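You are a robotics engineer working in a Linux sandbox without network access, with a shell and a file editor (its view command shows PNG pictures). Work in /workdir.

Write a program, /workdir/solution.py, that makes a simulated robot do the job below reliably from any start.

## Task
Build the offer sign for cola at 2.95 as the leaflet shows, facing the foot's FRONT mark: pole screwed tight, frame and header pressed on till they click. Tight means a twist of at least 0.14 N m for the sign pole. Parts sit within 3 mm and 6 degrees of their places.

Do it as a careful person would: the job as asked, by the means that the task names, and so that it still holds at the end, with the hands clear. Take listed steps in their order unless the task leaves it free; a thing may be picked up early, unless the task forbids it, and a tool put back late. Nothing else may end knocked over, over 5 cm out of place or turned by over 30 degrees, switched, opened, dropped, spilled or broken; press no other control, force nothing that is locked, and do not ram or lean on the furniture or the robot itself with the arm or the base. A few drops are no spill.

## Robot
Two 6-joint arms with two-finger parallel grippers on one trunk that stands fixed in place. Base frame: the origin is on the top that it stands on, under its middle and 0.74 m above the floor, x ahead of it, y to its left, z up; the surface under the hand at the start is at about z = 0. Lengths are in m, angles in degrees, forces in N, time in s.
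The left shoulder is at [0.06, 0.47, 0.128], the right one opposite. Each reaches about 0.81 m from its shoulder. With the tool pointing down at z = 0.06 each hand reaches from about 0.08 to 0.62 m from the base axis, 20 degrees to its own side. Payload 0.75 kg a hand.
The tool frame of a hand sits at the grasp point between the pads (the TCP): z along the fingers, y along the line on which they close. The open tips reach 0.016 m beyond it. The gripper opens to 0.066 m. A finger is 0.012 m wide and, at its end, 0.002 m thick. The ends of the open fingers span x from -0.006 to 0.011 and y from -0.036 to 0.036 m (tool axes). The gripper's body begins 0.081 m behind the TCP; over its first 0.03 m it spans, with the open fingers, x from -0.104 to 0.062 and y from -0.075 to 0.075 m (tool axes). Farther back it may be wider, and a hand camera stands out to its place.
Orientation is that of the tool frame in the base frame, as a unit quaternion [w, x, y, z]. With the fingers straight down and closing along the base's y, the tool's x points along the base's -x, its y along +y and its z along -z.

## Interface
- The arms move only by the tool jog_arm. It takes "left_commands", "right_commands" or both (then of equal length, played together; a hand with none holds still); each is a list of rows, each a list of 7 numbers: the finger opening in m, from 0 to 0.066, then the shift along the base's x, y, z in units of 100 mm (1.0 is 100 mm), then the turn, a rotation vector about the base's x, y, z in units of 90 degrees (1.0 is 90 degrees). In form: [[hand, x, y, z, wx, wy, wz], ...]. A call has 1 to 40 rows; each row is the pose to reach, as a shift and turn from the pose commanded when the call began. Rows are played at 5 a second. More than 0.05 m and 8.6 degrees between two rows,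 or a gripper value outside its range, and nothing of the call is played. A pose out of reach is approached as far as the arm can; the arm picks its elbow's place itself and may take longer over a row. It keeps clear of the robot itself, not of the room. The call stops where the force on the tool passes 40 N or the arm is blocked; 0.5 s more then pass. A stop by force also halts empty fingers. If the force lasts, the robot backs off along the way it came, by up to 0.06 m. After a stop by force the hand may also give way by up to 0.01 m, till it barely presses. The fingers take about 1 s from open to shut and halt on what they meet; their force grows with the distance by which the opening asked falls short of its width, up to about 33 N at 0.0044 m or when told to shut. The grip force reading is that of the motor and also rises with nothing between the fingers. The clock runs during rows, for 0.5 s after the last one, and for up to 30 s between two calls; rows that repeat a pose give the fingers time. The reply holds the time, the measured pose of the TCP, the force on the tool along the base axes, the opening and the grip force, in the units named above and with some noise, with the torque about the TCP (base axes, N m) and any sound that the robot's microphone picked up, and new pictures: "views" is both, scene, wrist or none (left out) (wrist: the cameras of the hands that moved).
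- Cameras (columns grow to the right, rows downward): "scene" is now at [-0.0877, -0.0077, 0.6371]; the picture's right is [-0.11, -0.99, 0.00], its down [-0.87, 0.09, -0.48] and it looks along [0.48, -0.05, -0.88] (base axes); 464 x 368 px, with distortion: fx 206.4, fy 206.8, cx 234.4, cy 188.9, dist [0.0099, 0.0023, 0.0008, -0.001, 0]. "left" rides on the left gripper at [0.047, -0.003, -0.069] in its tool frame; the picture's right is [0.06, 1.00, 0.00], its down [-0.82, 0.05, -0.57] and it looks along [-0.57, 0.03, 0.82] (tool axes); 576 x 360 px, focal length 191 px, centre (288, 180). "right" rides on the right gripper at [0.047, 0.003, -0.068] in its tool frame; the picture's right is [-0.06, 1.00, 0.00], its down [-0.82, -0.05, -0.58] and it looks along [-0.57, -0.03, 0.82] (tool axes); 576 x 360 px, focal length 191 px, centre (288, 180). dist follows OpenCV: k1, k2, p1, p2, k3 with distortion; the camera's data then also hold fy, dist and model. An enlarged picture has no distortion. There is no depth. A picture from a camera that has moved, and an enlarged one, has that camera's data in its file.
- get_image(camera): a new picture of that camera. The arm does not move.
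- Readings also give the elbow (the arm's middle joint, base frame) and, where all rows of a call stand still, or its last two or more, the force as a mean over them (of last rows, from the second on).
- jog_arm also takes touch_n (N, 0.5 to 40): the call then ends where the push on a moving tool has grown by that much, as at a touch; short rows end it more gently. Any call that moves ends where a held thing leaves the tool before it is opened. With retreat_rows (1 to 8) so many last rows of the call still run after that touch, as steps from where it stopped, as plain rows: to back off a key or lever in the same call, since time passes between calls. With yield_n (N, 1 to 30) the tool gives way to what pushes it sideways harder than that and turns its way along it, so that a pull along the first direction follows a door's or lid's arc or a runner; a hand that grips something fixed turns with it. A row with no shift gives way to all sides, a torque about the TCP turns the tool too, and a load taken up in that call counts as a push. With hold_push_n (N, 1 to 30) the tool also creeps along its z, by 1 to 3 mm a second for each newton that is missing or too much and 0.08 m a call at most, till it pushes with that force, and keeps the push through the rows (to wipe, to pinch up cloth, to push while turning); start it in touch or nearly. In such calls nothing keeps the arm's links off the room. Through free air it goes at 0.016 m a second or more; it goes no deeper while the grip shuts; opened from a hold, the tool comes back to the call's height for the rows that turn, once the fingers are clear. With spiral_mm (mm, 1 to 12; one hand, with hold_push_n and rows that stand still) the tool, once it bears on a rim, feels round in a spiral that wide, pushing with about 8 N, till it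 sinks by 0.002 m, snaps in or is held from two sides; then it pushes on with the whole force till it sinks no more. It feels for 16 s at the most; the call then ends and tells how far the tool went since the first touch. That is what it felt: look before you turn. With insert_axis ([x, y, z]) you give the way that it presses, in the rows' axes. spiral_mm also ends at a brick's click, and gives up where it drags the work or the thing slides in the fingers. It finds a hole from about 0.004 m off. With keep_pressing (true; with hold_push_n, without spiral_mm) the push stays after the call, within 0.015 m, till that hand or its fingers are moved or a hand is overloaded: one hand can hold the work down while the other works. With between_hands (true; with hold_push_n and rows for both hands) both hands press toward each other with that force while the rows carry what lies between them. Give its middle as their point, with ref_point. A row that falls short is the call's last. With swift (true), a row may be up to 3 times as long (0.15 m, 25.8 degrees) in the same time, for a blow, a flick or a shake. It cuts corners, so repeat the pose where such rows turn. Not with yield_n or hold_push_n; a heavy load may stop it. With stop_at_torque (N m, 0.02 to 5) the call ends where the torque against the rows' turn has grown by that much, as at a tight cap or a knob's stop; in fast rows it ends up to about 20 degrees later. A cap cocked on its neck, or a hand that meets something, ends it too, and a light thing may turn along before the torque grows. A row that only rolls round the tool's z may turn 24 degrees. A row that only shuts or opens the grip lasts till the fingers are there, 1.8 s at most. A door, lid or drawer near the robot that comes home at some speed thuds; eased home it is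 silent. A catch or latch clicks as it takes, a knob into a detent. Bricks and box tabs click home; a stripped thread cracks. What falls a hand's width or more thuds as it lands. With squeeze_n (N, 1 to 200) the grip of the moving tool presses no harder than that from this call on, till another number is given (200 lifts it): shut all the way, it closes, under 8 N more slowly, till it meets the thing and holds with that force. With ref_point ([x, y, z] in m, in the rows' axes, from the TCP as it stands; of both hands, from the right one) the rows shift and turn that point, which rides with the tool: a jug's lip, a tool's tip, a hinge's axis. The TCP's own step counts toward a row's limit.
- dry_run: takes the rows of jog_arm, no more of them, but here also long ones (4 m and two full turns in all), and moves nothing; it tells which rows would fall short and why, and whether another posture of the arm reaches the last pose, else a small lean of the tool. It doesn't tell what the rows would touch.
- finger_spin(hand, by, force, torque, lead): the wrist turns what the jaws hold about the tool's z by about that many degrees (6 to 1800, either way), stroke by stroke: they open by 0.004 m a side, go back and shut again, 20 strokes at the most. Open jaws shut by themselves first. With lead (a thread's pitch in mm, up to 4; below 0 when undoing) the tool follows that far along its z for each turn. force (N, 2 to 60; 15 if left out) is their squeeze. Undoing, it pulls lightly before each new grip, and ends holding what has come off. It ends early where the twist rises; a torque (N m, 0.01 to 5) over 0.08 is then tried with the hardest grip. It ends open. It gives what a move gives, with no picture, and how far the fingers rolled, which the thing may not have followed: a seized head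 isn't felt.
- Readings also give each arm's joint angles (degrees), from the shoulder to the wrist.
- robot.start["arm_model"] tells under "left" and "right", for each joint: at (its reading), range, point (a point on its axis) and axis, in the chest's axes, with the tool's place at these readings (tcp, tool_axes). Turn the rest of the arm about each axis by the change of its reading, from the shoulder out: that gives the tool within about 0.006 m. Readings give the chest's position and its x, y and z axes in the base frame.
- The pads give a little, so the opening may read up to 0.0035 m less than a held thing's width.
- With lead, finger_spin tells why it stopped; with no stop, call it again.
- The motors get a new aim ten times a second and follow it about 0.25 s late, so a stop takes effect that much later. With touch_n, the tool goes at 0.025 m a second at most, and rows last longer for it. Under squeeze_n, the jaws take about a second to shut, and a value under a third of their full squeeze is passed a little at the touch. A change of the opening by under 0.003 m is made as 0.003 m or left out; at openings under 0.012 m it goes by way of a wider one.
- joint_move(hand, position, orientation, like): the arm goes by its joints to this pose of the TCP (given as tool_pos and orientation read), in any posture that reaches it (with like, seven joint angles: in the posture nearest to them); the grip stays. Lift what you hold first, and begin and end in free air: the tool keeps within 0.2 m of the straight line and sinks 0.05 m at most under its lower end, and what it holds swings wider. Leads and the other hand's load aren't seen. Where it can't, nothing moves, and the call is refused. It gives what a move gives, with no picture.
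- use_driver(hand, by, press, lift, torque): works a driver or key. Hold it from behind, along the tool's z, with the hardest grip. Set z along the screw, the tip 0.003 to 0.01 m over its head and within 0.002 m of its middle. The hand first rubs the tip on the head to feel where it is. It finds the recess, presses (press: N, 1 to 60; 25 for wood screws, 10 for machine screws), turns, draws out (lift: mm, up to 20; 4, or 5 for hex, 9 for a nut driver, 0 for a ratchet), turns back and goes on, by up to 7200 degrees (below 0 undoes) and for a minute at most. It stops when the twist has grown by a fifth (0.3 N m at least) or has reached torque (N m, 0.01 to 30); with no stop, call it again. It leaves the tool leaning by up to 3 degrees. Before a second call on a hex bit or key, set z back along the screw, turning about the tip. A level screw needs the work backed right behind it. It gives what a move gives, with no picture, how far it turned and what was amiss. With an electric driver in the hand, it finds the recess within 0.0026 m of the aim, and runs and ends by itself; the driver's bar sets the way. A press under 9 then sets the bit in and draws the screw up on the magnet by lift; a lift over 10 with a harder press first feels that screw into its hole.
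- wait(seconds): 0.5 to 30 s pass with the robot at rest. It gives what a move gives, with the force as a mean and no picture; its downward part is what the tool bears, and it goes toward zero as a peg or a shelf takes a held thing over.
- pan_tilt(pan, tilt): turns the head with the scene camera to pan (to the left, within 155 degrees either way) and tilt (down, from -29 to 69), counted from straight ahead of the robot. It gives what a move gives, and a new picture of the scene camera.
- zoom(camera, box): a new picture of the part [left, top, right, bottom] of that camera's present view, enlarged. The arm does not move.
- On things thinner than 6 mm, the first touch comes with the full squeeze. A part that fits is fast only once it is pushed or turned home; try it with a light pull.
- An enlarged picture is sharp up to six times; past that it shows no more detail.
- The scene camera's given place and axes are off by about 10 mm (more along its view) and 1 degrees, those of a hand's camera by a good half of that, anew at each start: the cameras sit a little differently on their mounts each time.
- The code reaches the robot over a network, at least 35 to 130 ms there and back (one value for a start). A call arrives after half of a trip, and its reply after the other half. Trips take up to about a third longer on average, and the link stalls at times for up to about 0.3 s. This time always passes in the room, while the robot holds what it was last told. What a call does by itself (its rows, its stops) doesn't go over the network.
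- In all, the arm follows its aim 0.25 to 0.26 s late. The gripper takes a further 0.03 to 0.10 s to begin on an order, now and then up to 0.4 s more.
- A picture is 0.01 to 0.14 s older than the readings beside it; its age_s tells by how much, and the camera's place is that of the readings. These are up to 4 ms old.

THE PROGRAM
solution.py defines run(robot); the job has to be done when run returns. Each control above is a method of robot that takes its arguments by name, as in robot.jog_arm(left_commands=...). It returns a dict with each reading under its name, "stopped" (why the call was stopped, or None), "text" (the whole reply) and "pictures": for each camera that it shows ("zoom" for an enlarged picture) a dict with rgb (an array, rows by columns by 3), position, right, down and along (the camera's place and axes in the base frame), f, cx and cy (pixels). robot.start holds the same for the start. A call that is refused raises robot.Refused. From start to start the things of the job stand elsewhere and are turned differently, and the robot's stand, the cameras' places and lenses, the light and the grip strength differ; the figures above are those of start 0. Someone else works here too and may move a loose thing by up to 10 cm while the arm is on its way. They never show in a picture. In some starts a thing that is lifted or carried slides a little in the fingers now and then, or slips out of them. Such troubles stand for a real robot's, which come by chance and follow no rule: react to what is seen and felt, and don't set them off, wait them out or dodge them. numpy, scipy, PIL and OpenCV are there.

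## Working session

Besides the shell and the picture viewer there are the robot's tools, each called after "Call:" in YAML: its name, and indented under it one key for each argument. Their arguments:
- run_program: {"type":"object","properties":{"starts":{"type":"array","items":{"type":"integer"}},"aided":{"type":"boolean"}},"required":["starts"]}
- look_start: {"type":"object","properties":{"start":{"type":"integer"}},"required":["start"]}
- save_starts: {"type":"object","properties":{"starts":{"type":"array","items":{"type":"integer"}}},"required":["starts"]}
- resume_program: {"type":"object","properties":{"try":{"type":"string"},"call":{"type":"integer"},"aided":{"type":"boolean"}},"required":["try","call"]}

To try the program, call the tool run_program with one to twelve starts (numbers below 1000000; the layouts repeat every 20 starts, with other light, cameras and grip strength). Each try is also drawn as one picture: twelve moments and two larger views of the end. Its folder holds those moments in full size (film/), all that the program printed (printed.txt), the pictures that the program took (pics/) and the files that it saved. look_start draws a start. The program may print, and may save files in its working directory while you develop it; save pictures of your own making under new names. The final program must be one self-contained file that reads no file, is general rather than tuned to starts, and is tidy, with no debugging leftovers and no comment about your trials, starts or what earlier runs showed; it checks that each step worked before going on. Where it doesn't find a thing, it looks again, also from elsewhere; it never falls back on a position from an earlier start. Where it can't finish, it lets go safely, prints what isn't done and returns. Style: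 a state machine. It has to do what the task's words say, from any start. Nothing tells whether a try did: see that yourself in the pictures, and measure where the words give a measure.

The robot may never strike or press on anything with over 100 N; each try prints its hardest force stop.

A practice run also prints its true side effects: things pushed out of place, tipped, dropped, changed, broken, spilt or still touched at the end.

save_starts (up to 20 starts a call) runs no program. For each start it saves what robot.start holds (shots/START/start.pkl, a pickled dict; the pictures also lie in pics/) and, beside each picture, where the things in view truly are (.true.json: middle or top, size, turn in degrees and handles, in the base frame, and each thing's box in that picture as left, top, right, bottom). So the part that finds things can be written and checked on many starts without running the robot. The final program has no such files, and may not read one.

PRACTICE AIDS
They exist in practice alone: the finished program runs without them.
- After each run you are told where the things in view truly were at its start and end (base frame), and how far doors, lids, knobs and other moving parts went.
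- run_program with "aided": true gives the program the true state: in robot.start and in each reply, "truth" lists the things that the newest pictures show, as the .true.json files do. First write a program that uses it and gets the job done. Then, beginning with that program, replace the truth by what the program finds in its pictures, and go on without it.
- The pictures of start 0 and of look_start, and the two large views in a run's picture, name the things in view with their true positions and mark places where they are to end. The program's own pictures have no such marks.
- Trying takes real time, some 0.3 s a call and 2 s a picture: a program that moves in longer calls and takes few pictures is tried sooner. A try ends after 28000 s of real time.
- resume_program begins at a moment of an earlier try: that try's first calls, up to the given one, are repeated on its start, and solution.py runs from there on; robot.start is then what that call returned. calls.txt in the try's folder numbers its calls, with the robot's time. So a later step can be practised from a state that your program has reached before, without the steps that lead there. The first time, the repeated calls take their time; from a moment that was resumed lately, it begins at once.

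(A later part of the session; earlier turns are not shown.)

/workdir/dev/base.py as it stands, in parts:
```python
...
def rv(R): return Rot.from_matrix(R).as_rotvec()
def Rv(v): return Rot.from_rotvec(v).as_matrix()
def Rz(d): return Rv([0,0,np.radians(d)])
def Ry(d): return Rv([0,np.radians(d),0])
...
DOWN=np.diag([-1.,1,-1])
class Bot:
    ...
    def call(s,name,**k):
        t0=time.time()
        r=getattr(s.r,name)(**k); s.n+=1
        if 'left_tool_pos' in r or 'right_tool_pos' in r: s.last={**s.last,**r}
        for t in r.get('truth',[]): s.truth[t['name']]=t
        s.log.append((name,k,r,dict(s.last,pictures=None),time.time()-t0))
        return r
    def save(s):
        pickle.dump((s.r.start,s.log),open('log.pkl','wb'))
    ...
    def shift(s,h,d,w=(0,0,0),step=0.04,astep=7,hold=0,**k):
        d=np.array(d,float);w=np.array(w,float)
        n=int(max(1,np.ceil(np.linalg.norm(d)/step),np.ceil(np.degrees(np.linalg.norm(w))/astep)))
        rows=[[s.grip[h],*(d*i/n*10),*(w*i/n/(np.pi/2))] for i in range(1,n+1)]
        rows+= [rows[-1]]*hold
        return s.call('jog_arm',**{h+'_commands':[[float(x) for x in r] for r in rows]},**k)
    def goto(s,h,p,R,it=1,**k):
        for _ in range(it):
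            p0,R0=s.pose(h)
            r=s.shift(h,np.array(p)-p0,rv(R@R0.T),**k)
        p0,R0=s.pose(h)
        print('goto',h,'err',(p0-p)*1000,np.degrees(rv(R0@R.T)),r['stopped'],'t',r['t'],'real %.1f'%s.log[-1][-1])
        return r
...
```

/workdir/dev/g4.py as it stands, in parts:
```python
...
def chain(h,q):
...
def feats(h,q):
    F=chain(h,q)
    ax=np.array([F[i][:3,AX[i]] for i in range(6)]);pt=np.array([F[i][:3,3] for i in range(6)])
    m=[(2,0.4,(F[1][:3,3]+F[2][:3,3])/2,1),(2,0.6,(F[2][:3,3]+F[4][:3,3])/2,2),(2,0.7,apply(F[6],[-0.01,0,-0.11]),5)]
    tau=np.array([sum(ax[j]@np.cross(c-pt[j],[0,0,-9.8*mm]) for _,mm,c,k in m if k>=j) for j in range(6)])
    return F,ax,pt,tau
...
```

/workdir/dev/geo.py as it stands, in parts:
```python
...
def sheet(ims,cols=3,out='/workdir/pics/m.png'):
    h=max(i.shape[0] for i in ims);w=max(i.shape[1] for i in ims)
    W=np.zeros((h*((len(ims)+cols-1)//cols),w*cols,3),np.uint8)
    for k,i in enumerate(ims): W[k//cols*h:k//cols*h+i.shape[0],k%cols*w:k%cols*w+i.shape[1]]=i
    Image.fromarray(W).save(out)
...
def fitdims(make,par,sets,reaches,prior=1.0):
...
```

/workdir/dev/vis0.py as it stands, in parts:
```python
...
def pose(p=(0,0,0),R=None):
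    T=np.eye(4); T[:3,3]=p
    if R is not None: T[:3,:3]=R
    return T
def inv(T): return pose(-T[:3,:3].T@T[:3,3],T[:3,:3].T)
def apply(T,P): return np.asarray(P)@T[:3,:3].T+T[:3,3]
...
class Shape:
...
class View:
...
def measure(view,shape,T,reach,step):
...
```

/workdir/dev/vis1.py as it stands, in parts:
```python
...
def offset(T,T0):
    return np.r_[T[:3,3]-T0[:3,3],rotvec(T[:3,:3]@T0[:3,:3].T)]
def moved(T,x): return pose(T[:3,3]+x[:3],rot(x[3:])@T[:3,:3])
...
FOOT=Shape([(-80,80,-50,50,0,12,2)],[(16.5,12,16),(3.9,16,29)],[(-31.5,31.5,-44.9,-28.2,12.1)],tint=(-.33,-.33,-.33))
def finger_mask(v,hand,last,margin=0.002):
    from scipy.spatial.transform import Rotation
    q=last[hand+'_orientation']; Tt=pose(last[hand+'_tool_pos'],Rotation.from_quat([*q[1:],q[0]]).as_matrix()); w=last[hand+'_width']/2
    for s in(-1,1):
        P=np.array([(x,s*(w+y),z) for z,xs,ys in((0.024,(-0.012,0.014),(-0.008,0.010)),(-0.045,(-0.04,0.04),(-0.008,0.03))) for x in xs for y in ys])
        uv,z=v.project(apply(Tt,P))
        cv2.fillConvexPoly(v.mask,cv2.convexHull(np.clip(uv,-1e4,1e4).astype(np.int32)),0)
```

```bash
cd /workdir/dev; cat > g6.py <<'EOF'
from geo import *
from vis1 import *
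run='005_start3'
st,log=pickle.load(open(f'/workdir/runs/{run}/log.pkl','rb'))
T0,out=pickle.load(open(f'err_{run}.pkl','rb'))
Z=[(l,log[i-1]) for i,l in enumerate(log) if l[0]=='zoom']
ims=[]
for j in (1,7,8,18):
    l,lw=Z[41+j];o=out[41+j]
    for p in(lw[2]['pictures']['right'],l[2]['pictures']['zoom']):
        v=View(p);finger_mask(v,'right',l[3])
        m=measure(v,FOOT,o['T'],0.0007,0.002)
        im=(255*(v.rgb/255.)**0.6).astype(np.uint8).copy();im[v.mask==0,2]=150
        for uv,n,off,w in zip(m['uv'],m['n'],m['off'],m['w']):
            if w>0.1: cv2.line(im,tuple((uv*16).astype(int)),tuple(((uv+n*off*20)*16).astype(int)),(255,0,0) if off>0 else (0,255,0),1,cv2.LINE_AA,4)
        ims.append(im)
    print(o['q'],p['age_s'],lw[2]['pictures']['right']['age_s'])
sheet(ims[1::2]+ims[0:4:2],3)
EOF
python3 g6.py
```

```text
0.8957020841212698 0.051 0.031
0.9303043339005741 0.032 0.052
0.9725572620797528 0.025 0.045
0.890575320346311 0.035 0.045
```

View /workdir/pics/m.png

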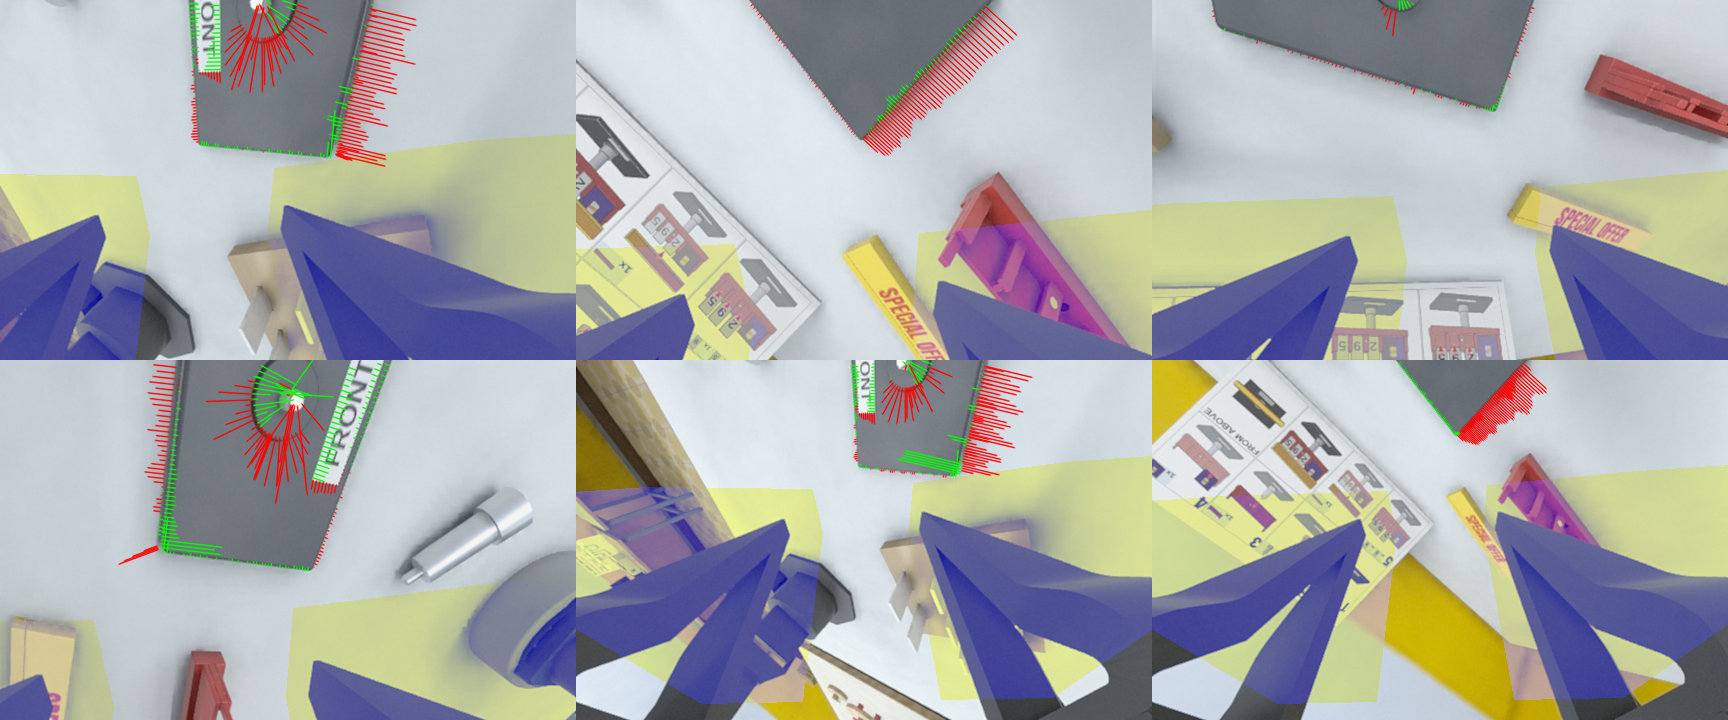

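```bash
cd /workdir/dev; cat > g7.py <<'EOF'
from geo import *
from vis1 import *
sets=[]
for run in('005_start0','005_start3','005_start11'):
    st,log=pickle.load(open(f'/workdir/runs/{run}/log.pkl','rb'))
    T0,out=pickle.load(open(f'err_{run}.pkl','rb'))
    Z=[(l,log[i-1]) for i,l in enumerate(log) if l[0]=='zoom']
    c=[]
    for (l,lw),o in zip(Z,out):
        if not o['wide']: continue
        v=View(l[2]['pictures']['zoom']);finger_mask(v,o['h'],l[3])
        c.append((np.trace(np.linalg.inv(o['H'])[3:,3:]),v,o['T']))
    c.sort(key=lambda a:a[0]); sets+=[([v],T) for _,v,T in c[:6]]
for r in(0.5,1.5,2.5):
    def mf(p): return Shape([(-80,80,-p['w'],p['w'],0,p['h'],r)],[(p['rb'],p['h'],p['zb']),(p['rs'],p['zb'],p['zs'])],[(-p['lx'],p['lx'],p['y0'],p['y1'],p['h']+p['dz'])],tint=(-.33,-.33,-.33))
    par=dict(w=50,h=12,rb=17,zb=16,rs=3.9,lx=31.5,y0=-45,y1=-28,zs=30,dz=0.1)
    par,s2=fitdims(mf,par,sets,(0.001,0.001,0.0005,0.0005))
    ms=[measure(vs[0],mf(par),T,0.0005,0.002) for vs,T in s2]
    off=np.concatenate([m['off'][m['kind']>=2] for m in ms])
    print(r,{k:round(float(v),2) for k,v in par.items()},np.percentile(np.abs(off),[50,75,90]))
EOF
time python3 g7.py
```

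```text
0.5 {'w': 49.77, 'h': 10.59, 'rb': 16.31, 'zb': 15.17, 'rs': 3.68, 'lx': 30.52, 'y0': -44.59, 'y1': -28.04, 'zs': 27.91, 'dz': 0.85} [0.134 0.322 0.675]
1.5 {'w': 49.83, 'h': 11.23, 'rb': 16.44, 'zb': 15.68, 'rs': 3.71, 'lx': 30.44, 'y0': -44.51, 'y1': -28.01, 'zs': 28.18, 'dz': 0.59} [0.116 0.288 0.622]
2.5 {'w': 49.88, 'h': 11.86, 'rb': 16.55, 'zb': 16.18, 'rs': 3.75, 'lx': 30.36, 'y0': -44.46, 'y1': -28.02, 'zs': 28.4, 'dz': 0.36} [0.115 0.266 0.543]
real	0m34.685s
user	0m47.674s
sys	0m0.668s
```

```bash
cd /workdir/dev; sed -i 's/^FOOT=.*/FOOT=Shape([(-80,80,-50,50,0,12,2.8)],[(16.6,12,16),(3.75,16,28.4)],[(-30.35,30.35,-44.5,-28.05,12.3)],tint=(-.33,-.33,-.33))/' vis1.py; python3 g3.py 005_start0 005_start3 005_start11 >/dev/null
cat > g5.py <<'EOF'
from g4 import *
for run in sys.argv[1:]:
    T0,out=pickle.load(open(f'err_{run}.pkl','rb'))
    for h in('left','right'):
        O=[o for o in out if o['h']==h and o['wide'] and o['q']>0.6]
        rows={k:[] for k in('off','eye','grav','foot','back','base','gain')};y=[];qp=None;Ws=[];sd=[]
        for o in O:
            q=np.array(o['last'][h+'_joint angles'])[[0,1,3,4,5,6]]
            F,ax,pt,tau=feats(h,q)
            c=o['T'][:3,3];R=o['Cr'][:3,:3]
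            J=np.c_[np.cross(ax,c-pt),ax].T
            rows['off'].append(J);rows['grav'].append((J*tau)[:,1:5])
            sg=1 if h=='right' else -1
            rows['back'].append(J*(np.sign(q-qp)*[sg,1,1,sg,1,sg] if qp is not None else 0));qp=q
            rows['gain'].append(J*np.radians(q))
            S=np.eye(6);S[:3,3:]=np.cross(np.eye(3),c-o['Cr'][:3,3]).T
            rows['eye'].append(S@np.kron(np.eye(2),R))
            rows['foot'].append(np.eye(6)[:,[0,1,5]]);rows['base'].append(np.eye(6)[:,[2,3,4]])
            y.append(offset(T0,o['T']))
            C=np.linalg.inv(o['H']);sd.append(np.sqrt(np.diag(C)))
            Ws.append(np.linalg.inv(np.linalg.cholesky(C*1.0+np.diag([2e-4]*3+[1e-3]*3)**2)))
        from scipy.linalg import block_diag
        W=block_diag(*Ws);y=np.concatenate(y);sd=np.array(sd);good=sd[:,3:5].max(1)<np.median(sd[:,3:5].max(1))
        print(run,h,len(O),'median sd',np.median(sd,0)[:3]*1000,np.degrees(np.median(sd,0)[3:]))
        PR=dict(off=.03,eye=np.array([.005]*3+[.01]*3),grav=.02,foot=np.array([.0004,.0004,.006]),back=.01,base=np.array([.003,.01,.01]),gain=.02)
        for keys in(['off','eye','foot'],['off','eye','foot','grav'],['off','eye','foot','grav','back'],['off','eye','foot','grav','base'],['off','eye','foot','grav','gain']):
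            A=np.hstack([np.vstack(rows[k]) for k in keys]);pr=np.concatenate([np.ones(rows[k][0].shape[1])*PR[k] for k in keys])
            x=np.linalg.solve((W@A).T@(W@A)+np.diag(1/pr**2),(W@A).T@(W@y))
            r=(y-A@x);chi=np.sqrt(np.mean((W@r)**2));r=r.reshape(-1,6)[good]
            print('  ',keys[3:],'chi %.2f'%chi,'rms mm',r[:,:3].std(0)*1000,'deg',np.degrees(r[:,3:].std(0)))
            if keys[-1] in('back',): print('      off',np.degrees(x[:6]).round(1),'eye',(x[6:9]*1000).round(1),np.degrees(x[9:12]).round(1),'rest',np.degrees(x[15:]).round(2))
EOF
python3 g5.py  005_start3 005_start0 005_start11
```

```text
005_start3 left 22 median sd [0.093 0.131 0.249] [0.18  0.247 0.081]
   [] chi 2.80 rms mm [0.484 0.59  0.833] deg [0.393 0.189 0.154]
   ['grav'] chi 2.76 rms mm [0.451 0.56  0.801] deg [0.404 0.249 0.156]
   ['grav', 'back'] chi 2.74 rms mm [0.437 0.547 0.788] deg [0.409 0.251 0.159]
      off [-0.2 -0.3 -0.1  1.6  0.9 -2. ] eye [-1.1  0.1 11.3] [-0.4  0.1 -0.5] rest [ 0.04  0.11  0.3   0.33 -0.02  0.01 -0.   -0.03 -0.01 -0.06]
   ['grav', 'base'] chi 2.67 rms mm [0.391 0.516 0.848] deg [0.443 0.263 0.155]
   ['grav', 'gain'] chi 2.73 rms mm [0.424 0.551 0.744] deg [0.408 0.23  0.15 ]
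005_start3 right 22 median sd [0.089 0.106 0.25 ] [0.199 0.282 0.082]
   [] chi 3.06 rms mm [0.62  0.754 0.716] deg [0.282 0.151 0.216]
   ['grav'] chi 3.00 rms mm [0.652 0.72  0.889] deg [0.278 0.19  0.207]
   ['grav', 'back'] chi 2.97 rms mm [0.675 0.746 0.857] deg [0.283 0.193 0.213]
      off [ 1.1 -0.2  2.   0.2 -2.8  1. ] eye [ 5.9 -6.5 -0.8] [-0.8 -0.   0.4] rest [ 0.04 -0.65  0.49  0.78 -0.    0.04  0.05 -0.02  0.03 -0.02]
   ['grav', 'base'] chi 2.92 rms mm [0.764 0.679 0.732] deg [0.311 0.15  0.2  ]
   ['grav', 'gain'] chi 2.92 rms mm [0.471 0.663 0.7  ] deg [0.277 0.215 0.225]
005_start0 left 22 median sd [0.076 0.096 0.231] [0.195 0.244 0.079]
   [] chi 1.39 rms mm [0.23  0.353 0.402] deg [0.204 0.152 0.079]
   ['grav'] chi 1.23 rms mm [0.28  0.319 0.377] deg [0.213 0.151 0.078]
   ['grav', 'back'] chi 1.16 rms mm [0.257 0.261 0.379] deg [0.211 0.139 0.081]
      off [-0.2 -0.5  0.3  0.7  0.7 -2.4] eye [ 1.3  0.9 -2.3] [ 0.2 -0.2 -0.4] rest [ 0.   -0.13  0.97  0.59  0.01  0.01  0.    0.    0.03 -0.  ]
   ['grav', 'base'] chi 0.94 rms mm [0.199 0.297 0.328] deg [0.131 0.179 0.068]
   ['grav', 'gain'] chi 1.12 rms mm [0.262 0.225 0.46 ] deg [0.195 0.134 0.081]
005_start0 right 22 median sd [0.093 0.102 0.259] [0.223 0.31  0.093]
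   [] chi 1.26 rms mm [0.289 0.355 0.346] deg [0.1   0.291 0.081]
   ['grav'] chi 1.17 rms mm [0.269 0.309 0.358] deg [0.074 0.277 0.073]
   ['grav', 'back'] chi 1.12 rms mm [0.254 0.3   0.285] deg [0.092 0.275 0.083]
      off [ 0.4  0.7 -0.6 -0.1 -0.1 -2. ] eye [2.  1.6 3.5] [0.1 0.8 0.4] rest [-0.05 -0.03 -0.15 -0.18 -0.01  0.03  0.04 -0.01  0.01 -0.03]
   ['grav', 'base'] chi 0.95 rms mm [0.191 0.272 0.335] deg [0.08  0.244 0.064]
   ['grav', 'gain'] chi 1.04 rms mm [0.194 0.213 0.293] deg [0.088 0.278 0.077]
005_start11 left 22 median sd [0.075 0.104 0.26 ] [0.193 0.243 0.082]
   [] chi 1.24 rms mm [0.254 0.235 0.444] deg [0.138 0.151 0.072]
   ['grav'] chi 1.21 rms mm [0.228 0.225 0.32 ] deg [0.161 0.133 0.069]
   ['grav', 'back'] chi 1.17 rms mm [0.246 0.213 0.265] deg [0.163 0.133 0.08 ]
      off [ 0.3  0.5  0.7  1.4  2.  -2.1] eye [ 1.9 -0.8  6.6] [ 0.4  0.2 -0.2] rest [-0.06 -0.17 -0.26  0.27 -0.02 -0.02 -0.   -0.03  0.01  0.01]
   ['grav', 'base'] chi 0.96 rms mm [0.202 0.186 0.299] deg [0.129 0.161 0.074]
   ['grav', 'gain'] chi 0.98 rms mm [0.22  0.181 0.325] deg [0.152 0.133 0.068]
005_start11 right 22 median sd [0.117 0.1   0.252] [0.215 0.255 0.097]
   [] chi 1.32 rms mm [0.37  0.294 0.689] deg [0.115 0.284 0.064]
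   ['grav'] chi 1.30 rms mm [0.375 0.287 0.612] deg [0.113 0.25  0.079]
   ['grav', 'back'] chi 1.23 rms mm [0.364 0.259 0.596] deg [0.12  0.256 0.08 ]
      off [ 0.4 -0.5  0.4  1.5 -1.7 -3.2] eye [-6.7  5.7  3.9] [ 0.1  0.2 -0.2] rest [ 0.04 -0.19  0.75  0.43  0.04  0.04  0.02  0.05  0.02  0.06]
   ['grav', 'base'] chi 1.24 rms mm [0.419 0.307 0.579] deg [0.122 0.299 0.091]
   ['grav', 'gain'] chi 1.21 rms mm [0.373 0.206 0.601] deg [0.114 0.262 0.122]
```

```bash
cd /workdir/dev; cat > g8.py <<'EOF'
from g4 import *
for run in sys.argv[1:]:
    st,log=pickle.load(open(f'/workdir/runs/{run}/log.pkl','rb'))
    T0,out=pickle.load(open(f'err_{run}.pkl','rb'))
    Z=[(l,log[i-1]) for i,l in enumerate(log) if l[0]=='zoom']
    for h in('left','right'):
        D=[]
        for (l,lw),o in zip(Z,out):
            if not o['wide'] or o['h']!=h or o['q']<.6: continue
            v=View(l[2]['pictures']['zoom']);finger_mask(v,h,l[3])
            m=measure(v,FOOT,o['T'],0.0007,0.003);k=m['kind']>=2
            q=np.array(o['last'][h+'_joint angles'])[[0,1,3,4,5,6]];F,ax,pt,tau=feats(h,q)
            D.append((v,m['P'][k],(m['uv']+m['n']*m['off'][:,None])[k],m['n'][k],m['w'][k],q,tau,inv(F[6])@v.T))
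        def res(x,use,each=False):
            out=[]
            for v,P,uv,n,w,q,tau,E in D:
                sg=1 if h=='right' else -1
                dq=x[:6].copy();dq[1:5]+=x[15:19]*tau[1:5]*[1,1,sg,1]
                C=chain(h,q+dq)[6]@E@pose(x[6:9]*MM,rot(np.radians(x[9:12])))
                Q=apply(inv(C)@moved(T0,np.r_[x[12:14]*MM,0,0,0,np.radians(x[14])]),P);p=Q[:,:2]/Q[:,2:]
                p=p*(1+use[0]*x[19]*.01+use[1]*x[20]*.01*(p**2).sum(1)[:,None])+use[2]*x[21:23]*.01
                out.append(((p*v.f+[v.cx-.5,v.cy-.5]-uv)*n).sum(1)*np.sqrt(w))
            if each: return np.array([np.sqrt(np.mean(o**2)) for o in out])
            return np.concatenate(out+[x*np.r_[[1]*6,[.3]*3,[3]*3,[4]*3,[2]*4,[.5]*4]])
        for use in((0,0,0),(1,0,0),(1,1,1)):
            r=least_squares(res,np.zeros(23),args=(use,),loss='soft_l1',max_nfev=12)
            print(run,h,use,'rms px %.2f'%np.sqrt(np.mean(r.fun**2)),'off',r.x[:6].round(1),'eye',r.x[6:12].round(1),'g',r.x[15:19].round(2),'lens',r.x[19:].round(2))
        print(res(r.x,use,True).round(1))
EOF
time python3 g8.py 005_start3 005_start0
```

```text
005_start3 left (0, 0, 0) rms px 1.07 off [ 0.1  0.9 -0.4 -1.5  1.4  1.8] eye [-1.1  2.3  8.7 -0.3  0.2 -0.9] g [-0.06 -0.02  0.02 -0.02] lens [0. 0. 0. 0.]
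005_start3 left (1, 0, 0) rms px 1.15 off [ 0.1  0.7 -0.6 -1.5  1.4  1.8] eye [-1.2  3.1  6.2 -0.1  0.3 -0.9] g [-0.02  0.03 -0.18  0.03] lens [1.38 0.   0.   0.  ]
005_start3 left (1, 1, 1) rms px 1.25 off [ 0.1  1.  -0.3 -1.5  1.4  1.9] eye [-1.4  3.   3.9 -0.4  0.1 -0.9] g [-0.07 -0.06 -0.1   0.26] lens [ 1.74  0.87 -0.34  0.4 ]
[1.9 3.7 0.5 0.7 0.9 1.1 0.8 0.5 0.6 0.8 2.1 0.7 1.  0.6 0.9 0.5 0.5 1.2 0.7 1.2 1.8 0.6]
005_start3 right (0, 0, 0) rms px 0.92 off [ 1.2  0.1  0.9  0.1 -2.8  2.2] eye [ 4.  -6.5 -0.7 -0.7  0.8 -0.4] g [-0.01 -0.34  0.23  0.63] lens [0. 0. 0. 0.]
005_start3 right (1, 0, 0) rms px 0.93 off [ 1.   0.2  1.   0.1 -2.8  1.1] eye [ 4.7 -6.7 -0.2 -0.7  0.2  0.5] g [-0.03 -0.43  0.27  0.83] lens [-0.1  0.   0.   0. ]
005_start3 right (1, 1, 1) rms px 2.01 off [ 1.1 -0.4  0.4  0.2 -3.1  1.4] eye [ 1.4 -0.9 -0.6  0.2  0.7  0.7] g [ 0.11  0.06  0.27 -0.05] lens [-0.24 -0.34 -0.31 -0.12]
[2.2 2.4 1.1 1.3 1.2 0.5 1.6 2.4 1.  3.  4.8 1.5 1.6 2.3 1.6 0.9 0.5 1.5 3.5 1.6 2.2 1.4]
005_start0 left (0, 0, 0) rms px 0.43 off [ 0.3 -0.4 -0.  -0.7  0.7  2.8] eye [ 1.5  0.4 -1.7  0.1 -0.5  0.2] g [-0.01 -0.06  0.86  0.7 ] lens [0. 0. 0. 0.]
005_start0 left (1, 0, 0) rms px 0.43 off [ 0.3 -0.4 -0.1 -0.7  0.7  2.8] eye [ 1.5  0.4 -1.7  0.1 -0.5  0.2] g [-0.01 -0.06  0.87  0.7 ] lens [0.02 0.   0.   0.  ]
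005_start0 left (1, 1, 1) rms px 0.42 off [ 0.3 -0.4 -0.2 -0.7  0.6  2.8] eye [ 1.4 -0.1 -0.7  0.  -0.5  0.2] g [-0.01 -0.03  0.87  0.7 ] lens [-0.28 -0.33 -0.06  0.01]
[0.4 0.6 0.5 0.2 0.2 0.6 0.3 0.3 0.6 0.5 0.3 0.3 0.6 0.4 0.5 0.4 0.4 0.3 0.3 0.4 0.2 0.2]
005_start0 right (0, 0, 0) rms px 0.54 off [ 0.4  0.6 -0.3 -0.1 -0.2 -2.3] eye [1.8 2.2 3.8 0.2 0.8 0.6] g [-0.04 -0.1  -0.1  -0.02] lens [0. 0. 0. 0.]
005_start0 right (1, 0, 0) rms px 0.53 off [ 0.4  0.6 -0.3 -0.1 -0.2 -2. ] eye [1.6 1.9 4.3 0.1 0.9 0.4] g [-0.04 -0.1  -0.09 -0.03] lens [-0.4  0.   0.   0. ]
005_start0 right (1, 1, 1) rms px 0.51 off [ 0.4  0.6 -0.3 -0.1 -0.2 -2.2] eye [1.7 1.7 4.9 0.4 0.7 0.5] g [-0.04 -0.11 -0.04  0.08] lens [-0.25  0.19 -0.19 -0.74]
[0.5 0.2 0.3 0.3 0.6 0.2 0.3 0.6 0.3 0.3 0.1 0.1 0.5 0.3 0.4 0.6 1.1 0.4 0.4 0.2 0.7 0.9]
real	0m9.054s
user	0m17.025s
sys	0m0.204s
```

```bash
cd /workdir/dev; cat > g6.py <<'EOF'
from geo import *
from vis1 import *
ims=[]
for run,js in(('005_start3',(0,1,10,41+7,41+10,41+18)),):
  st,log=pickle.load(open(f'/workdir/runs/{run}/log.pkl','rb'))
  T0,out=pickle.load(open(f'err_{run}.pkl','rb'))
  Z=[(l,log[i-1]) for i,l in enumerate(log) if l[0]=='zoom']
  for j in js:
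    l,lw=Z[j];o=out[j]
    v=View(l[2]['pictures']['zoom']);finger_mask(v,o['h'],l[3])
    m=measure(v,FOOT,o['T'],0.0007,0.002)
    im=v.rgb.copy()
    for uv,n,off,w,k in zip(m['uv'],m['n'],m['off'],m['w'],m['kind']):
        if w>0.1 and k>=2: cv2.line(im,tuple((uv*16).astype(int)),tuple(((uv+n*off*20)*16).astype(int)),(255,0,0) if off>0 else (0,255,0),1,cv2.LINE_AA,4)
    ims.append(im)
sheet(ims,3)
EOF
python3 g6.py
```

```text
(no output)
```

View /workdir/pics/m.png

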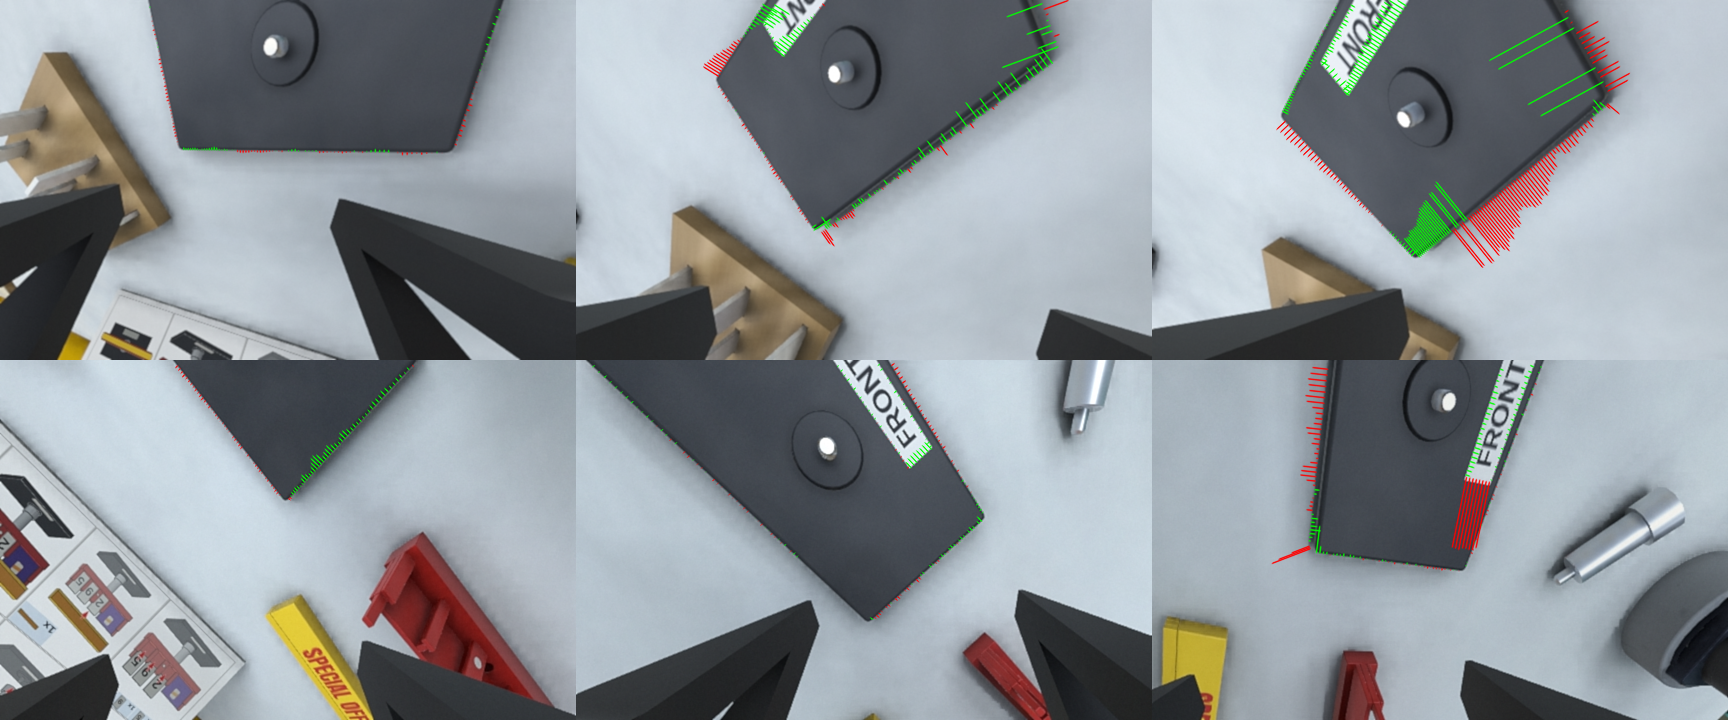

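```bash
cd /workdir; cat > dev/e4.py <<'EOF'
def run(robot):
    b=Bot(robot); rng=np.random.default_rng(1); h='right'
    def rows(L,**k):
        return b.call('jog_arm',**{h+'_commands':[[0.066,*[float(x) for x in np.array(r[:3])*10],*[float(x) for x in (np.array(r[3:])/(np.pi/2) if len(r)>3 else (0,0,0))]] for r in L]},**k)
    def err():
        p1,R1=b.pose(h); return np.r_[p-p1,rv(R@R1.T)]
    def show(tag):
        e=err(); print(tag,(e[:3]*1000).round(1),np.degrees(e[3:]).round(1),b.last[h+'_force'],b.last['t'])
    try:
        b.goto('left',[0.3,0.45,0.25],DOWN)
        p=np.array([0.25,0.0,0.17]);R=DOWN
        b.goto(h,p,R,it=2)
        p0=p-[0.06,-0.47,0];rad=np.r_[p0[:2],0]/np.linalg.norm(p0[:2]);tan=np.cross([0,0,1],rad)
        off=np.r_[np.array([0,0,0.015])+tan*0.01,0,0,0.05]
        def approach(c,sl):
            o2=off*[0,0,.6,0,0,0]
            return [c+off,c+off,c+o2,*[c+o2*(1-(i+1)/sl) for i in range(sl)]]
        for sl in(1,5):
            for i in range(3): rows(approach(np.zeros(6),sl)); show(f'A{sl} same')
            for i in range(5): rows(approach(err()*0.9,sl)); show(f'A{sl} ilc')
        for i in range(4): rows([[0,0,-0.001]]); show('down 1')
        for amp,n in((0.012,10),(0.012,24)):
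            def dither(c):
                d=np.r_[rad*0.3+tan*0.7+[0,0,1],0,0,0]*amp+np.r_[0,0,0,rad*.02+[0,0,.02]]
                return [c+d*(-1)**i*(1-i/n) for i in range(n+1)]
            for i in range(2): rows(dither(np.zeros(6))); show(f'D{n} same')
            for i in range(5): rows(dither(err()*0.9)); show(f'D{n} ilc')
        for i in range(3): b.call('wait',seconds=3); show('wait')
    finally: b.save()
EOF
cat dev/base.py dev/e4.py > solution.py
```

```text
(no output)
```

Call:
run_program:
  starts: [11]

```text
start 11: the program ran to its end; ended at 109 s after 40 calls; force stops 0; side effects: none; picture: runs/006_start11/film.png
truly, at the start (base frame, m): sign foot middle [0.322, -0.021, 0.016], turned -115.0 degrees; cola tile middle [0.388, -0.25, 0.043], turned -98.0 degrees; number two tile middle [0.32, -0.333, 0.043], turned -98.0 degrees; number nine tile middle [0.269, -0.304, 0.043], turned -98.0 degrees; number five tile middle [0.335, -0.23, 0.043], turned -98.0 degrees; sign pole middle [0.286, 0.137, 0.013], turned 125.0 degrees; price frame middle [0.269, 0.279, 0.008], turned 98.0 degrees; sign header middle [0.424, 0.214, 0.019], turned -83.0 degrees; number three tile middle [0.277, -0.244, 0.043], turned -98.0 degrees; number seven tile middle [0.328, -0.282, 0.043], turned -98.0 degrees; tile holder middle [0.328, -0.282, 0.011], turned -98.0 degrees; tea tile middle [0.376, -0.329, 0.043], turned -98.0 degrees; leaflet middle [0.604, -0.091, 0.133], turned -90.0 degrees
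truly, at the end (base frame, m): sign foot middle [0.322, -0.021, 0.016], turned -115.0 degrees; cola tile middle [0.388, -0.25, 0.043], turned -98.0 degrees; number two tile middle [0.32, -0.333, 0.043], turned -98.0 degrees; number nine tile middle [0.269, -0.304, 0.043], turned -98.0 degrees; number five tile middle [0.335, -0.23, 0.043], turned -98.0 degrees; sign pole middle [0.286, 0.137, 0.013], turned 125.0 degrees; price frame middle [0.269, 0.279, 0.008], turned 98.0 degrees; sign header middle [0.424, 0.214, 0.019], turned -83.0 degrees; number three tile middle [0.277, -0.244, 0.043], turned -98.0 degrees; number seven tile middle [0.328, -0.282, 0.043], turned -98.0 degrees; tile holder middle [0.328, -0.282, 0.011], turned -98.0 degrees; leaflet middle [0.604, -0.091, 0.133], turned -90.0 degrees; tea tile middle [0.376, -0.329, 0.043], turned -98.0 degrees
goto left err [ 0.6 -0.1  4.7] [-0.9167  0.      0.1146] None t 2.6 real 1.5
goto right err [ 0.6  0.3 -0.1] [ 0.     -0.3438 -0.2292] None t 5.3 real 0.5
A1 same [ 0.5 -3.6 -1. ] [-0.3  0.5  0.2] [1.0, 2.7, 1.9] 6.8
A1 same [-0.1 -3.8 -1.6] [-0.3  0.6  0.2] [1.0, 2.1, 1.5] 8.2
A1 same [ 0.  -3.2 -0.3] [-0.2  0.6  0.3] [0.7, 2.9, 2.0] 9.7
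A1 ilc [-1.3 -0.7  1.6] [ 0.2  0.  -0.1] [1.5, 4.4, 1.7] 11.2
A1 ilc [-0.7  0.1  5.3] [ 0.3 -0.5  0. ] [2.9, 6.0, 1.2] 12.6
A1 ilc [ 1.3 -1.5  1.4] [ 0.1 -0.2  0. ] [2.6, 7.7, 1.0] 14.1
A1 ilc [0.4 0.8 4.6] [ 0.5 -0.2  0. ] [3.0, 7.5, 1.6] 15.5
A1 ilc [-0.8 -0.9 -1.8] [-0.2  0.2  0.1] [2.5, 7.5, 0.6] 17.0
A5 same [-0.6 -0.8 -3.2] [-0.2  0.3  0.2] [2.7, 8.4, 2.1] 19.2
A5 same [-0.6 -1.  -2.7] [-0.3  0.5  0. ] [2.8, 7.3, 2.1] 21.4
A5 same [-0.2 -0.8 -2.8] [-0.3  0.3  0. ] [3.6, 8.0, 2.4] 23.7
A5 ilc [ 0.4 -0.1 -3.6] [-0.2  0.2  0. ] [3.0, 6.2, 1.4] 26.0
A5 ilc [-1.   0.6 -2.8] [-0.1  0.1  0.2] [1.6, 5.0, 1.8] 28.2
A5 ilc [-0.1  1.2  2.9] [ 0.1 -0.1 -0.2] [2.4, 5.9, 2.2] 30.4
A5 ilc [ 0.   0.1 -2.4] [-0.3  0.  -0.1] [1.8, 3.9, 1.9] 32.7
A5 ilc [ 0.1  0.1 -2.4] [-0.2  0.   0.2] [2.2, 3.7, 2.7] 35.0
down 1 [ 0.1  0.2 -1.9] [-0.2  0.   0.2] [1.3, 2.6, 2.5] 35.8
down 1 [-0.1 -0.3 -1.7] [-0.3  0.   0.2] [2.0, 2.4, 1.7] 36.6
down 1 [-0.2 -0.6 -1.4] [-0.3  0.1  0.2] [0.6, 2.3, 2.6] 37.5
down 1 [-0.1  0.1  1. ] [-0.1  0.   0.3] [0.6, 3.2, 1.8] 38.3
D10 same [ 0.2 -0.3  3.6] [0.  0.1 0.2] [1.0, 0.3, 0.1] 41.2
D10 same [0.7 0.2 4.4] [0.1 0.  0.3] [0.6, 0.0, -0.2] 44.0
D10 ilc [-1.   0.2  2.4] [ 0.2  0.  -0.1] [1.5, 2.8, 0.6] 47.0
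D10 ilc [2.  0.  2.2] [ 0.3 -0.2  0. ] [-0.6, -1.2, -0.4] 49.9
D10 ilc [-1.  -0.9  0.2] [-0.2  0.   0.2] [1.6, 3.8, 0.9] 52.8
D10 ilc [0.8 1.  1.4] [ 0.3 -0.1 -0.1] [0.4, -0.8, -1.9] 55.6
D10 ilc [-0.9 -0.3 -3.5] [-0.2  0.2  0. ] [-0.6, -1.6, -2.0] 58.5
D24 same [-0.7 -1.  -3.8] [-0.5  0.2  0.1] [0.2, -0.8, -0.6] 64.1
D24 same [-1.9 -0.2 -3.2] [-0.3  0.3  0. ] [-1.1, -1.3, -2.1] 69.8
D24 ilc [ 0.6  0.1 -2.2] [-0.1 -0.1  0. ] [-0.3, 1.5, 0.2] 75.4
D24 ilc [ 0.4 -1.  -0.5] [-0.2  0.2  0. ] [0.5, 1.4, 0.6] 81.1
D24 ilc [-0.2  1.2  3.8] [ 0.3 -0.1 -0.2] [-0.4, 0.0, -1.6] 86.7
D24 ilc [-0.5 -0.9 -2.6] [-0.1  0.   0.2] [-0.2, 0.7, 0.5] 92.4
D24 ilc [0.2 0.2 0.1] [ 0.2 -0.1  0. ] [-0.5, -0.5, -0.3] 98.0
wait [ 0.1  0.1 -0.3] [ 0.1 -0.1  0. ] [-0.3, 0.6, 0.3] 101.7
wait [ 0.2  0.  -0.4] [ 0.1 -0.1  0. ] [-0.2, -0.1, 0.1] 105.3
wait [ 0.2  0.  -0.7] [ 0.1 -0.1  0. ] [0.5, -0.6, -0.6] 109.0
```

```bash
cd /workdir; cat $(ls -d runs/* | tail -1)/printed.txt | head -14
```

```text
goto left err [ 0.6 -0.1  4.7] [-0.9167  0.      0.1146] None t 2.6 real 1.5
goto right err [ 0.6  0.3 -0.1] [ 0.     -0.3438 -0.2292] None t 5.3 real 0.5
A1 same [ 0.5 -3.6 -1. ] [-0.3  0.5  0.2] [1.0, 2.7, 1.9] 6.8
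A1 same [-0.1 -3.8 -1.6] [-0.3  0.6  0.2] [1.0, 2.1, 1.5] 8.2
A1 same [ 0.  -3.2 -0.3] [-0.2  0.6  0.3] [0.7, 2.9, 2.0] 9.7
A1 ilc [-1.3 -0.7  1.6] [ 0.2  0.  -0.1] [1.5, 4.4, 1.7] 11.2
A1 ilc [-0.7  0.1  5.3] [ 0.3 -0.5  0. ] [2.9, 6.0, 1.2] 12.6
A1 ilc [ 1.3 -1.5  1.4] [ 0.1 -0.2  0. ] [2.6, 7.7, 1.0] 14.1
A1 ilc [0.4 0.8 4.6] [ 0.5 -0.2  0. ] [3.0, 7.5, 1.6] 15.5
A1 ilc [-0.8 -0.9 -1.8] [-0.2  0.2  0.1] [2.5, 7.5, 0.6] 17.0
A5 same [-0.6 -0.8 -3.2] [-0.2  0.3  0.2] [2.7, 8.4, 2.1] 19.2
A5 same [-0.6 -1.  -2.7] [-0.3  0.5  0. ] [2.8, 7.3, 2.1] 21.4
A5 same [-0.2 -0.8 -2.8] [-0.3  0.3  0. ] [3.6, 8.0, 2.4] 23.7
A5 ilc [ 0.4 -0.1 -3.6] [-0.2  0.2  0. ] [3.0, 6.2, 1.4] 26.0
```

```bash
cd /workdir; cat > dev/kin0.py <<'EOF'
def fk(h,q):
    sg=1 if h=='right' else -1
    q=np.array(q)*[sg,1,1,sg,1,sg]
    R=Rz(q[0])@Ry(q[1]); p=np.array([0.06,-0.47*sg,0.128])+R@[0.06,0,0.3]
    R=R@Ry(q[2]); p=p+R@[0,0,0.3]; R=R@Rz(q[3])@Ry(q[4])@Rz(q[5])
    return p+0.2*R[:,2],R
def ik(h,p,R):
    sg=1 if h=='right' else -1
    w=np.array(p)-0.2*R[:,2]-[0.06,-0.47*sg,0.128]
    a=np.arctan2(w[1],w[0]); r=np.hypot(w[0],w[1]); d=np.hypot(r,w[2]); L1,L2=0.30594,0.3
    if d>0.605: return None
    up=np.arctan2(r,w[2])-np.arccos((L1*L1+d*d-L2*L2)/(2*L1*d)); fo=np.arctan2(r,w[2])+np.arccos((L2*L2+d*d-L1*L1)/(2*L2*d))
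    M=(Rv([0,0,a])@Rv([0,fo,0])).T@R
    return np.degrees([a*sg,up-0.1974,fo-up+0.1974,sg*np.arctan2(M[1,2],M[0,2]),np.arccos(M[2,2]),sg*np.arctan2(M[2,1],-M[2,0])])
EOF
cat > dev/e5.py <<'EOF'
def run(robot):
    b=Bot(robot); h='right'
    try:
        b.goto('left',[0.3,0.45,0.25],DOWN)
        b.goto(h,np.array([0.25,0.0,0.19]),DOWN,it=2)
        qc=ik(h,*b.pose(h))
        for j,st in ((3,.1),(4,.1),(5,.2),(0,.08),(2,.15),(1,.15)):
            q0=ik(h,*b.pose(h));out=[];oth=0
            for d in [1]*10+[-1]*14:
                q1=qc.copy();q1[j]+=d*st
                p0,R0=fk(h,qc);p1,R1=fk(h,q1);qc=q1
                b.shift(h,p1-p0,rv(R1@R0.T))
                dq=ik(h,*b.pose(h))-q0;out.append(dq[j])
            print('J',j,st,' '.join('%.2f'%x for x in out),'| others',dq.round(2))
    finally: b.save()
EOF
cat dev/base.py dev/kin0.py dev/e5.py > solution.py
```

```text
(no output)
```

Call:
run_program:
  starts: [11,20]
  aided: true

```text
start 11: the program ran to its end; ended at 129 s after 147 calls; force stops 0; side effects: none; picture: runs/007_start11/film.png
truly, at the start (base frame, m): sign foot middle [0.322, -0.021, 0.016], turned -115.0 degrees; cola tile middle [0.388, -0.25, 0.043], turned -98.0 degrees; number two tile middle [0.32, -0.333, 0.043], turned -98.0 degrees; number nine tile middle [0.269, -0.304, 0.043], turned -98.0 degrees; number five tile middle [0.335, -0.23, 0.043], turned -98.0 degrees; sign pole middle [0.286, 0.137, 0.013], turned 125.0 degrees; price frame middle [0.269, 0.279, 0.008], turned 98.0 degrees; sign header middle [0.424, 0.214, 0.019], turned -83.0 degrees; number three tile middle [0.277, -0.244, 0.043], turned -98.0 degrees; number seven tile middle [0.328, -0.282, 0.043], turned -98.0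 degrees; tile holder middle [0.328, -0.282, 0.011], turned -98.0 degrees; tea tile middle [0.376, -0.329, 0.043], turned -98.0 degrees; leaflet middle [0.604, -0.091, 0.133], turned -90.0 degrees
truly, at the end (base frame, m): sign foot middle [0.322, -0.021, 0.016], turned -115.0 degrees; cola tile middle [0.388, -0.25, 0.043], turned -98.0 degrees; number two tile middle [0.32, -0.333, 0.043], turned -98.0 degrees; number nine tile middle [0.269, -0.304, 0.043], turned -98.0 degrees; number five tile middle [0.335, -0.23, 0.043], turned -98.0 degrees; sign pole middle [0.286, 0.137, 0.013], turned 125.0 degrees; price frame middle [0.269, 0.279, 0.008], turned 98.0 degrees; sign header middle [0.424, 0.214, 0.019], turned -83.0 degrees; number three tile middle [0.277, -0.244, 0.043], turned -98.0 degrees; number seven tile middle [0.328, -0.282, 0.043], turned -98.0 degrees; tile holder middle [0.328, -0.282, 0.011], turned -98.0 degrees; leaflet middle [0.604, -0.091, 0.133], turned -90.0 degrees; tea tile middle [0.376, -0.329, 0.043], turned -98.0 degrees
goto left err [0.7 0.3 4.7] [-0.4584 -0.1146  0.1146] None t 2.6 real 1.5
goto right err [0.6 0.8 0.2] [-0.2292 -0.1146 -0.2292] None t 5.3 real 0.5
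J 3 0.1 -0.00 0.00 0.00 -0.00 0.21 0.32 0.32 0.32 0.58 0.69 0.69 0.69 0.69 0.54 0.54 0.54 0.21 0.21 0.21 0.21 -0.32 -0.32 -0.32 -0.32 | others [ 0.1   0.14 -0.05 -0.32 -0.22  0.06]
J 4 0.1 -0.04 0.00 0.01 0.64 0.66 0.69 0.71 0.46 0.41 0.97 0.98 1.12 0.65 0.55 0.52 0.57 0.57 0.37 0.34 0.34 0.37 0.10 -0.02 -0.02 | others [-0.02  0.27 -0.4  -0.06 -0.02  0.09]
J 5 0.2 0.00 0.24 0.23 0.69 0.69 1.04 1.04 1.51 1.51 1.86 1.86 1.65 1.65 1.42 1.19 1.19 0.86 0.85 0.37 0.36 0.05 -0.19 -0.19 -0.53 | others [ 0.04 -0.05  0.41 -0.02 -0.62 -0.53]
J 0 0.08 0.01 0.01 0.03 0.17 0.26 0.34 0.55 0.56 0.70 0.71 0.69 0.70 0.69 0.66 0.63 0.47 0.35 0.19 0.19 0.01 -0.03 -0.21 -0.20 -0.30 | others [-0.3   0.11 -0.25  0.02  0.39 -0.41]
J 2 0.15 0.09 0.17 0.46 0.55 0.95 1.00 1.12 1.26 1.57 1.71 1.66 1.64 1.64 1.55 0.94 0.79 0.85 0.80 0.79 0.69 -0.35 -0.22 -0.08 -0.18 | others [-0.   -0.04 -0.18 -0.23 -0.12  0.08]
J 1 0.15 -0.06 0.03 0.06 0.27 0.36 0.50 0.53 0.55 0.50 0.60 0.60 0.77 0.80 0.73 0.78 0.75 0.90 0.93 0.75 0.76 0.73 0.73 0.65 0.57 | others [-0.03  0.57 -0.44  0.   -0.13 -0.03]

start 20: the program ran to its end; ended at 117 s after 147 calls; force stops 0; side effects: none; picture: runs/007_start20/film.png
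truly, at the start (base frame, m): sign foot middle [0.262, -0.074, 0.016], turned 81.0 degrees; cola tile middle [0.312, -0.307, 0.043], turned -126.0 degrees; number two tile middle [0.214, -0.35, 0.043], turned -126.0 degrees; number nine tile middle [0.182, -0.3, 0.043], turned -126.0 degrees; number five tile middle [0.274, -0.265, 0.043], turned -126.0 degrees; sign pole middle [0.2, 0.124, 0.013], turned 146.0 degrees; price frame middle [0.327, 0.175, 0.008], turned -105.0 degrees; sign header middle [0.423, 0.104, 0.008], turned 91.0 degrees; number seven tile middle [0.244, -0.307, 0.043], turned -126.0 degrees; tea tile middle [0.265, -0.372, 0.043], turned -126.0 degrees; number three tile middle [0.217, -0.251, 0.043], turned -126.0 degrees; tile holder middle [0.244, -0.307, 0.011], turned -126.0 degrees; leaflet middle [0.615, -0.093, 0.133], turned -96.0 degrees
truly, at the end (base frame, m): sign foot middle [0.262, -0.074, 0.016], turned 81.0 degrees; cola tile middle [0.312, -0.307, 0.043], turned -126.0 degrees; number two tile middle [0.214, -0.35, 0.043], turned -126.0 degrees; number nine tile middle [0.182, -0.3, 0.043], turned -126.0 degrees; number five tile middle [0.274, -0.265, 0.043], turned -126.0 degrees; sign pole middle [0.2, 0.124, 0.013], turned 146.0 degrees; price frame middle [0.327, 0.175, 0.008], turned -105.0 degrees; sign header middle [0.423, 0.104, 0.008], turned 91.0 degrees; number three tile middle [0.217, -0.251, 0.043], turned -126.0 degrees; number seven tile middle [0.244, -0.307, 0.043], turned -126.0 degrees; tile holder middle [0.244, -0.307, 0.011], turned -126.0 degrees; leaflet middle [0.615, -0.093, 0.133], turned -96.0 degrees; tea tile middle [0.265, -0.372, 0.043], turned -126.0 degrees
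goto left err [1.2 0.8 6. ] [-0.8021  0.5729  0.1146] None t 3.0 real 1.6
goto right err [-0.5  2.  -0.5] [ 0.2292 -0.3438  0.1146] None t 6.1 real 0.6
J 3 0.1 -0.00 0.00 0.00 -0.00 0.11 0.17 0.17 0.52 0.52 0.62 0.73 0.73 0.73 0.73 0.69 0.58 0.58 0.58 0.58 0.11 0.11 0.11 -0.04 -0.04 | others [-0.15  0.51 -0.85 -0.04  0.45  0.07]
J 4 0.1 0.00 0.01 -0.03 -0.05 0.47 0.49 0.50 0.46 0.64 0.62 0.62 0.58 0.58 0.79 0.84 0.60 0.63 0.97 0.88 0.30 0.46 0.44 0.44 0.06 | others [-0.02  0.24 -0.63 -0.24  0.06  0.06]
J 5 0.2 0.00 0.13 0.12 0.57 0.69 1.01 0.99 1.47 1.48 1.69 1.69 1.81 1.36 1.36 1.00 1.01 0.76 0.66 0.22 0.22 -0.02 -0.13 -0.60 -0.60 | others [-0.01 -0.04  0.31 -0.15 -0.2  -0.6 ]
J 0 0.08 -0.01 0.08 0.14 0.25 0.30 0.43 0.47 0.46 0.50 0.60 0.61 0.61 0.61 0.61 0.57 0.56 0.42 0.42 0.34 0.27 0.03 0.06 -0.07 -0.07 | others [-0.07  0.13 -0.43  0.    0.3  -0.19]
J 2 0.15 0.43 0.48 1.14 1.02 1.26 1.33 1.87 2.21 2.13 2.06 2.08 2.13 1.97 1.32 1.31 1.15 0.99 0.85 0.69 0.62 0.49 0.61 0.27 -0.31 | others [-0.21  0.   -0.31  0.03 -0.06 -0.2 ]
J 1 0.15 0.02 -0.04 0.06 0.16 -0.00 0.19 0.87 0.82 0.86 0.76 0.98 0.92 1.10 1.06 1.13 1.13 1.09 1.07 1.03 1.02 0.96 0.74 0.56 0.53 | others [-0.09  0.53  0.11  0.08 -0.23  0.04]
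```

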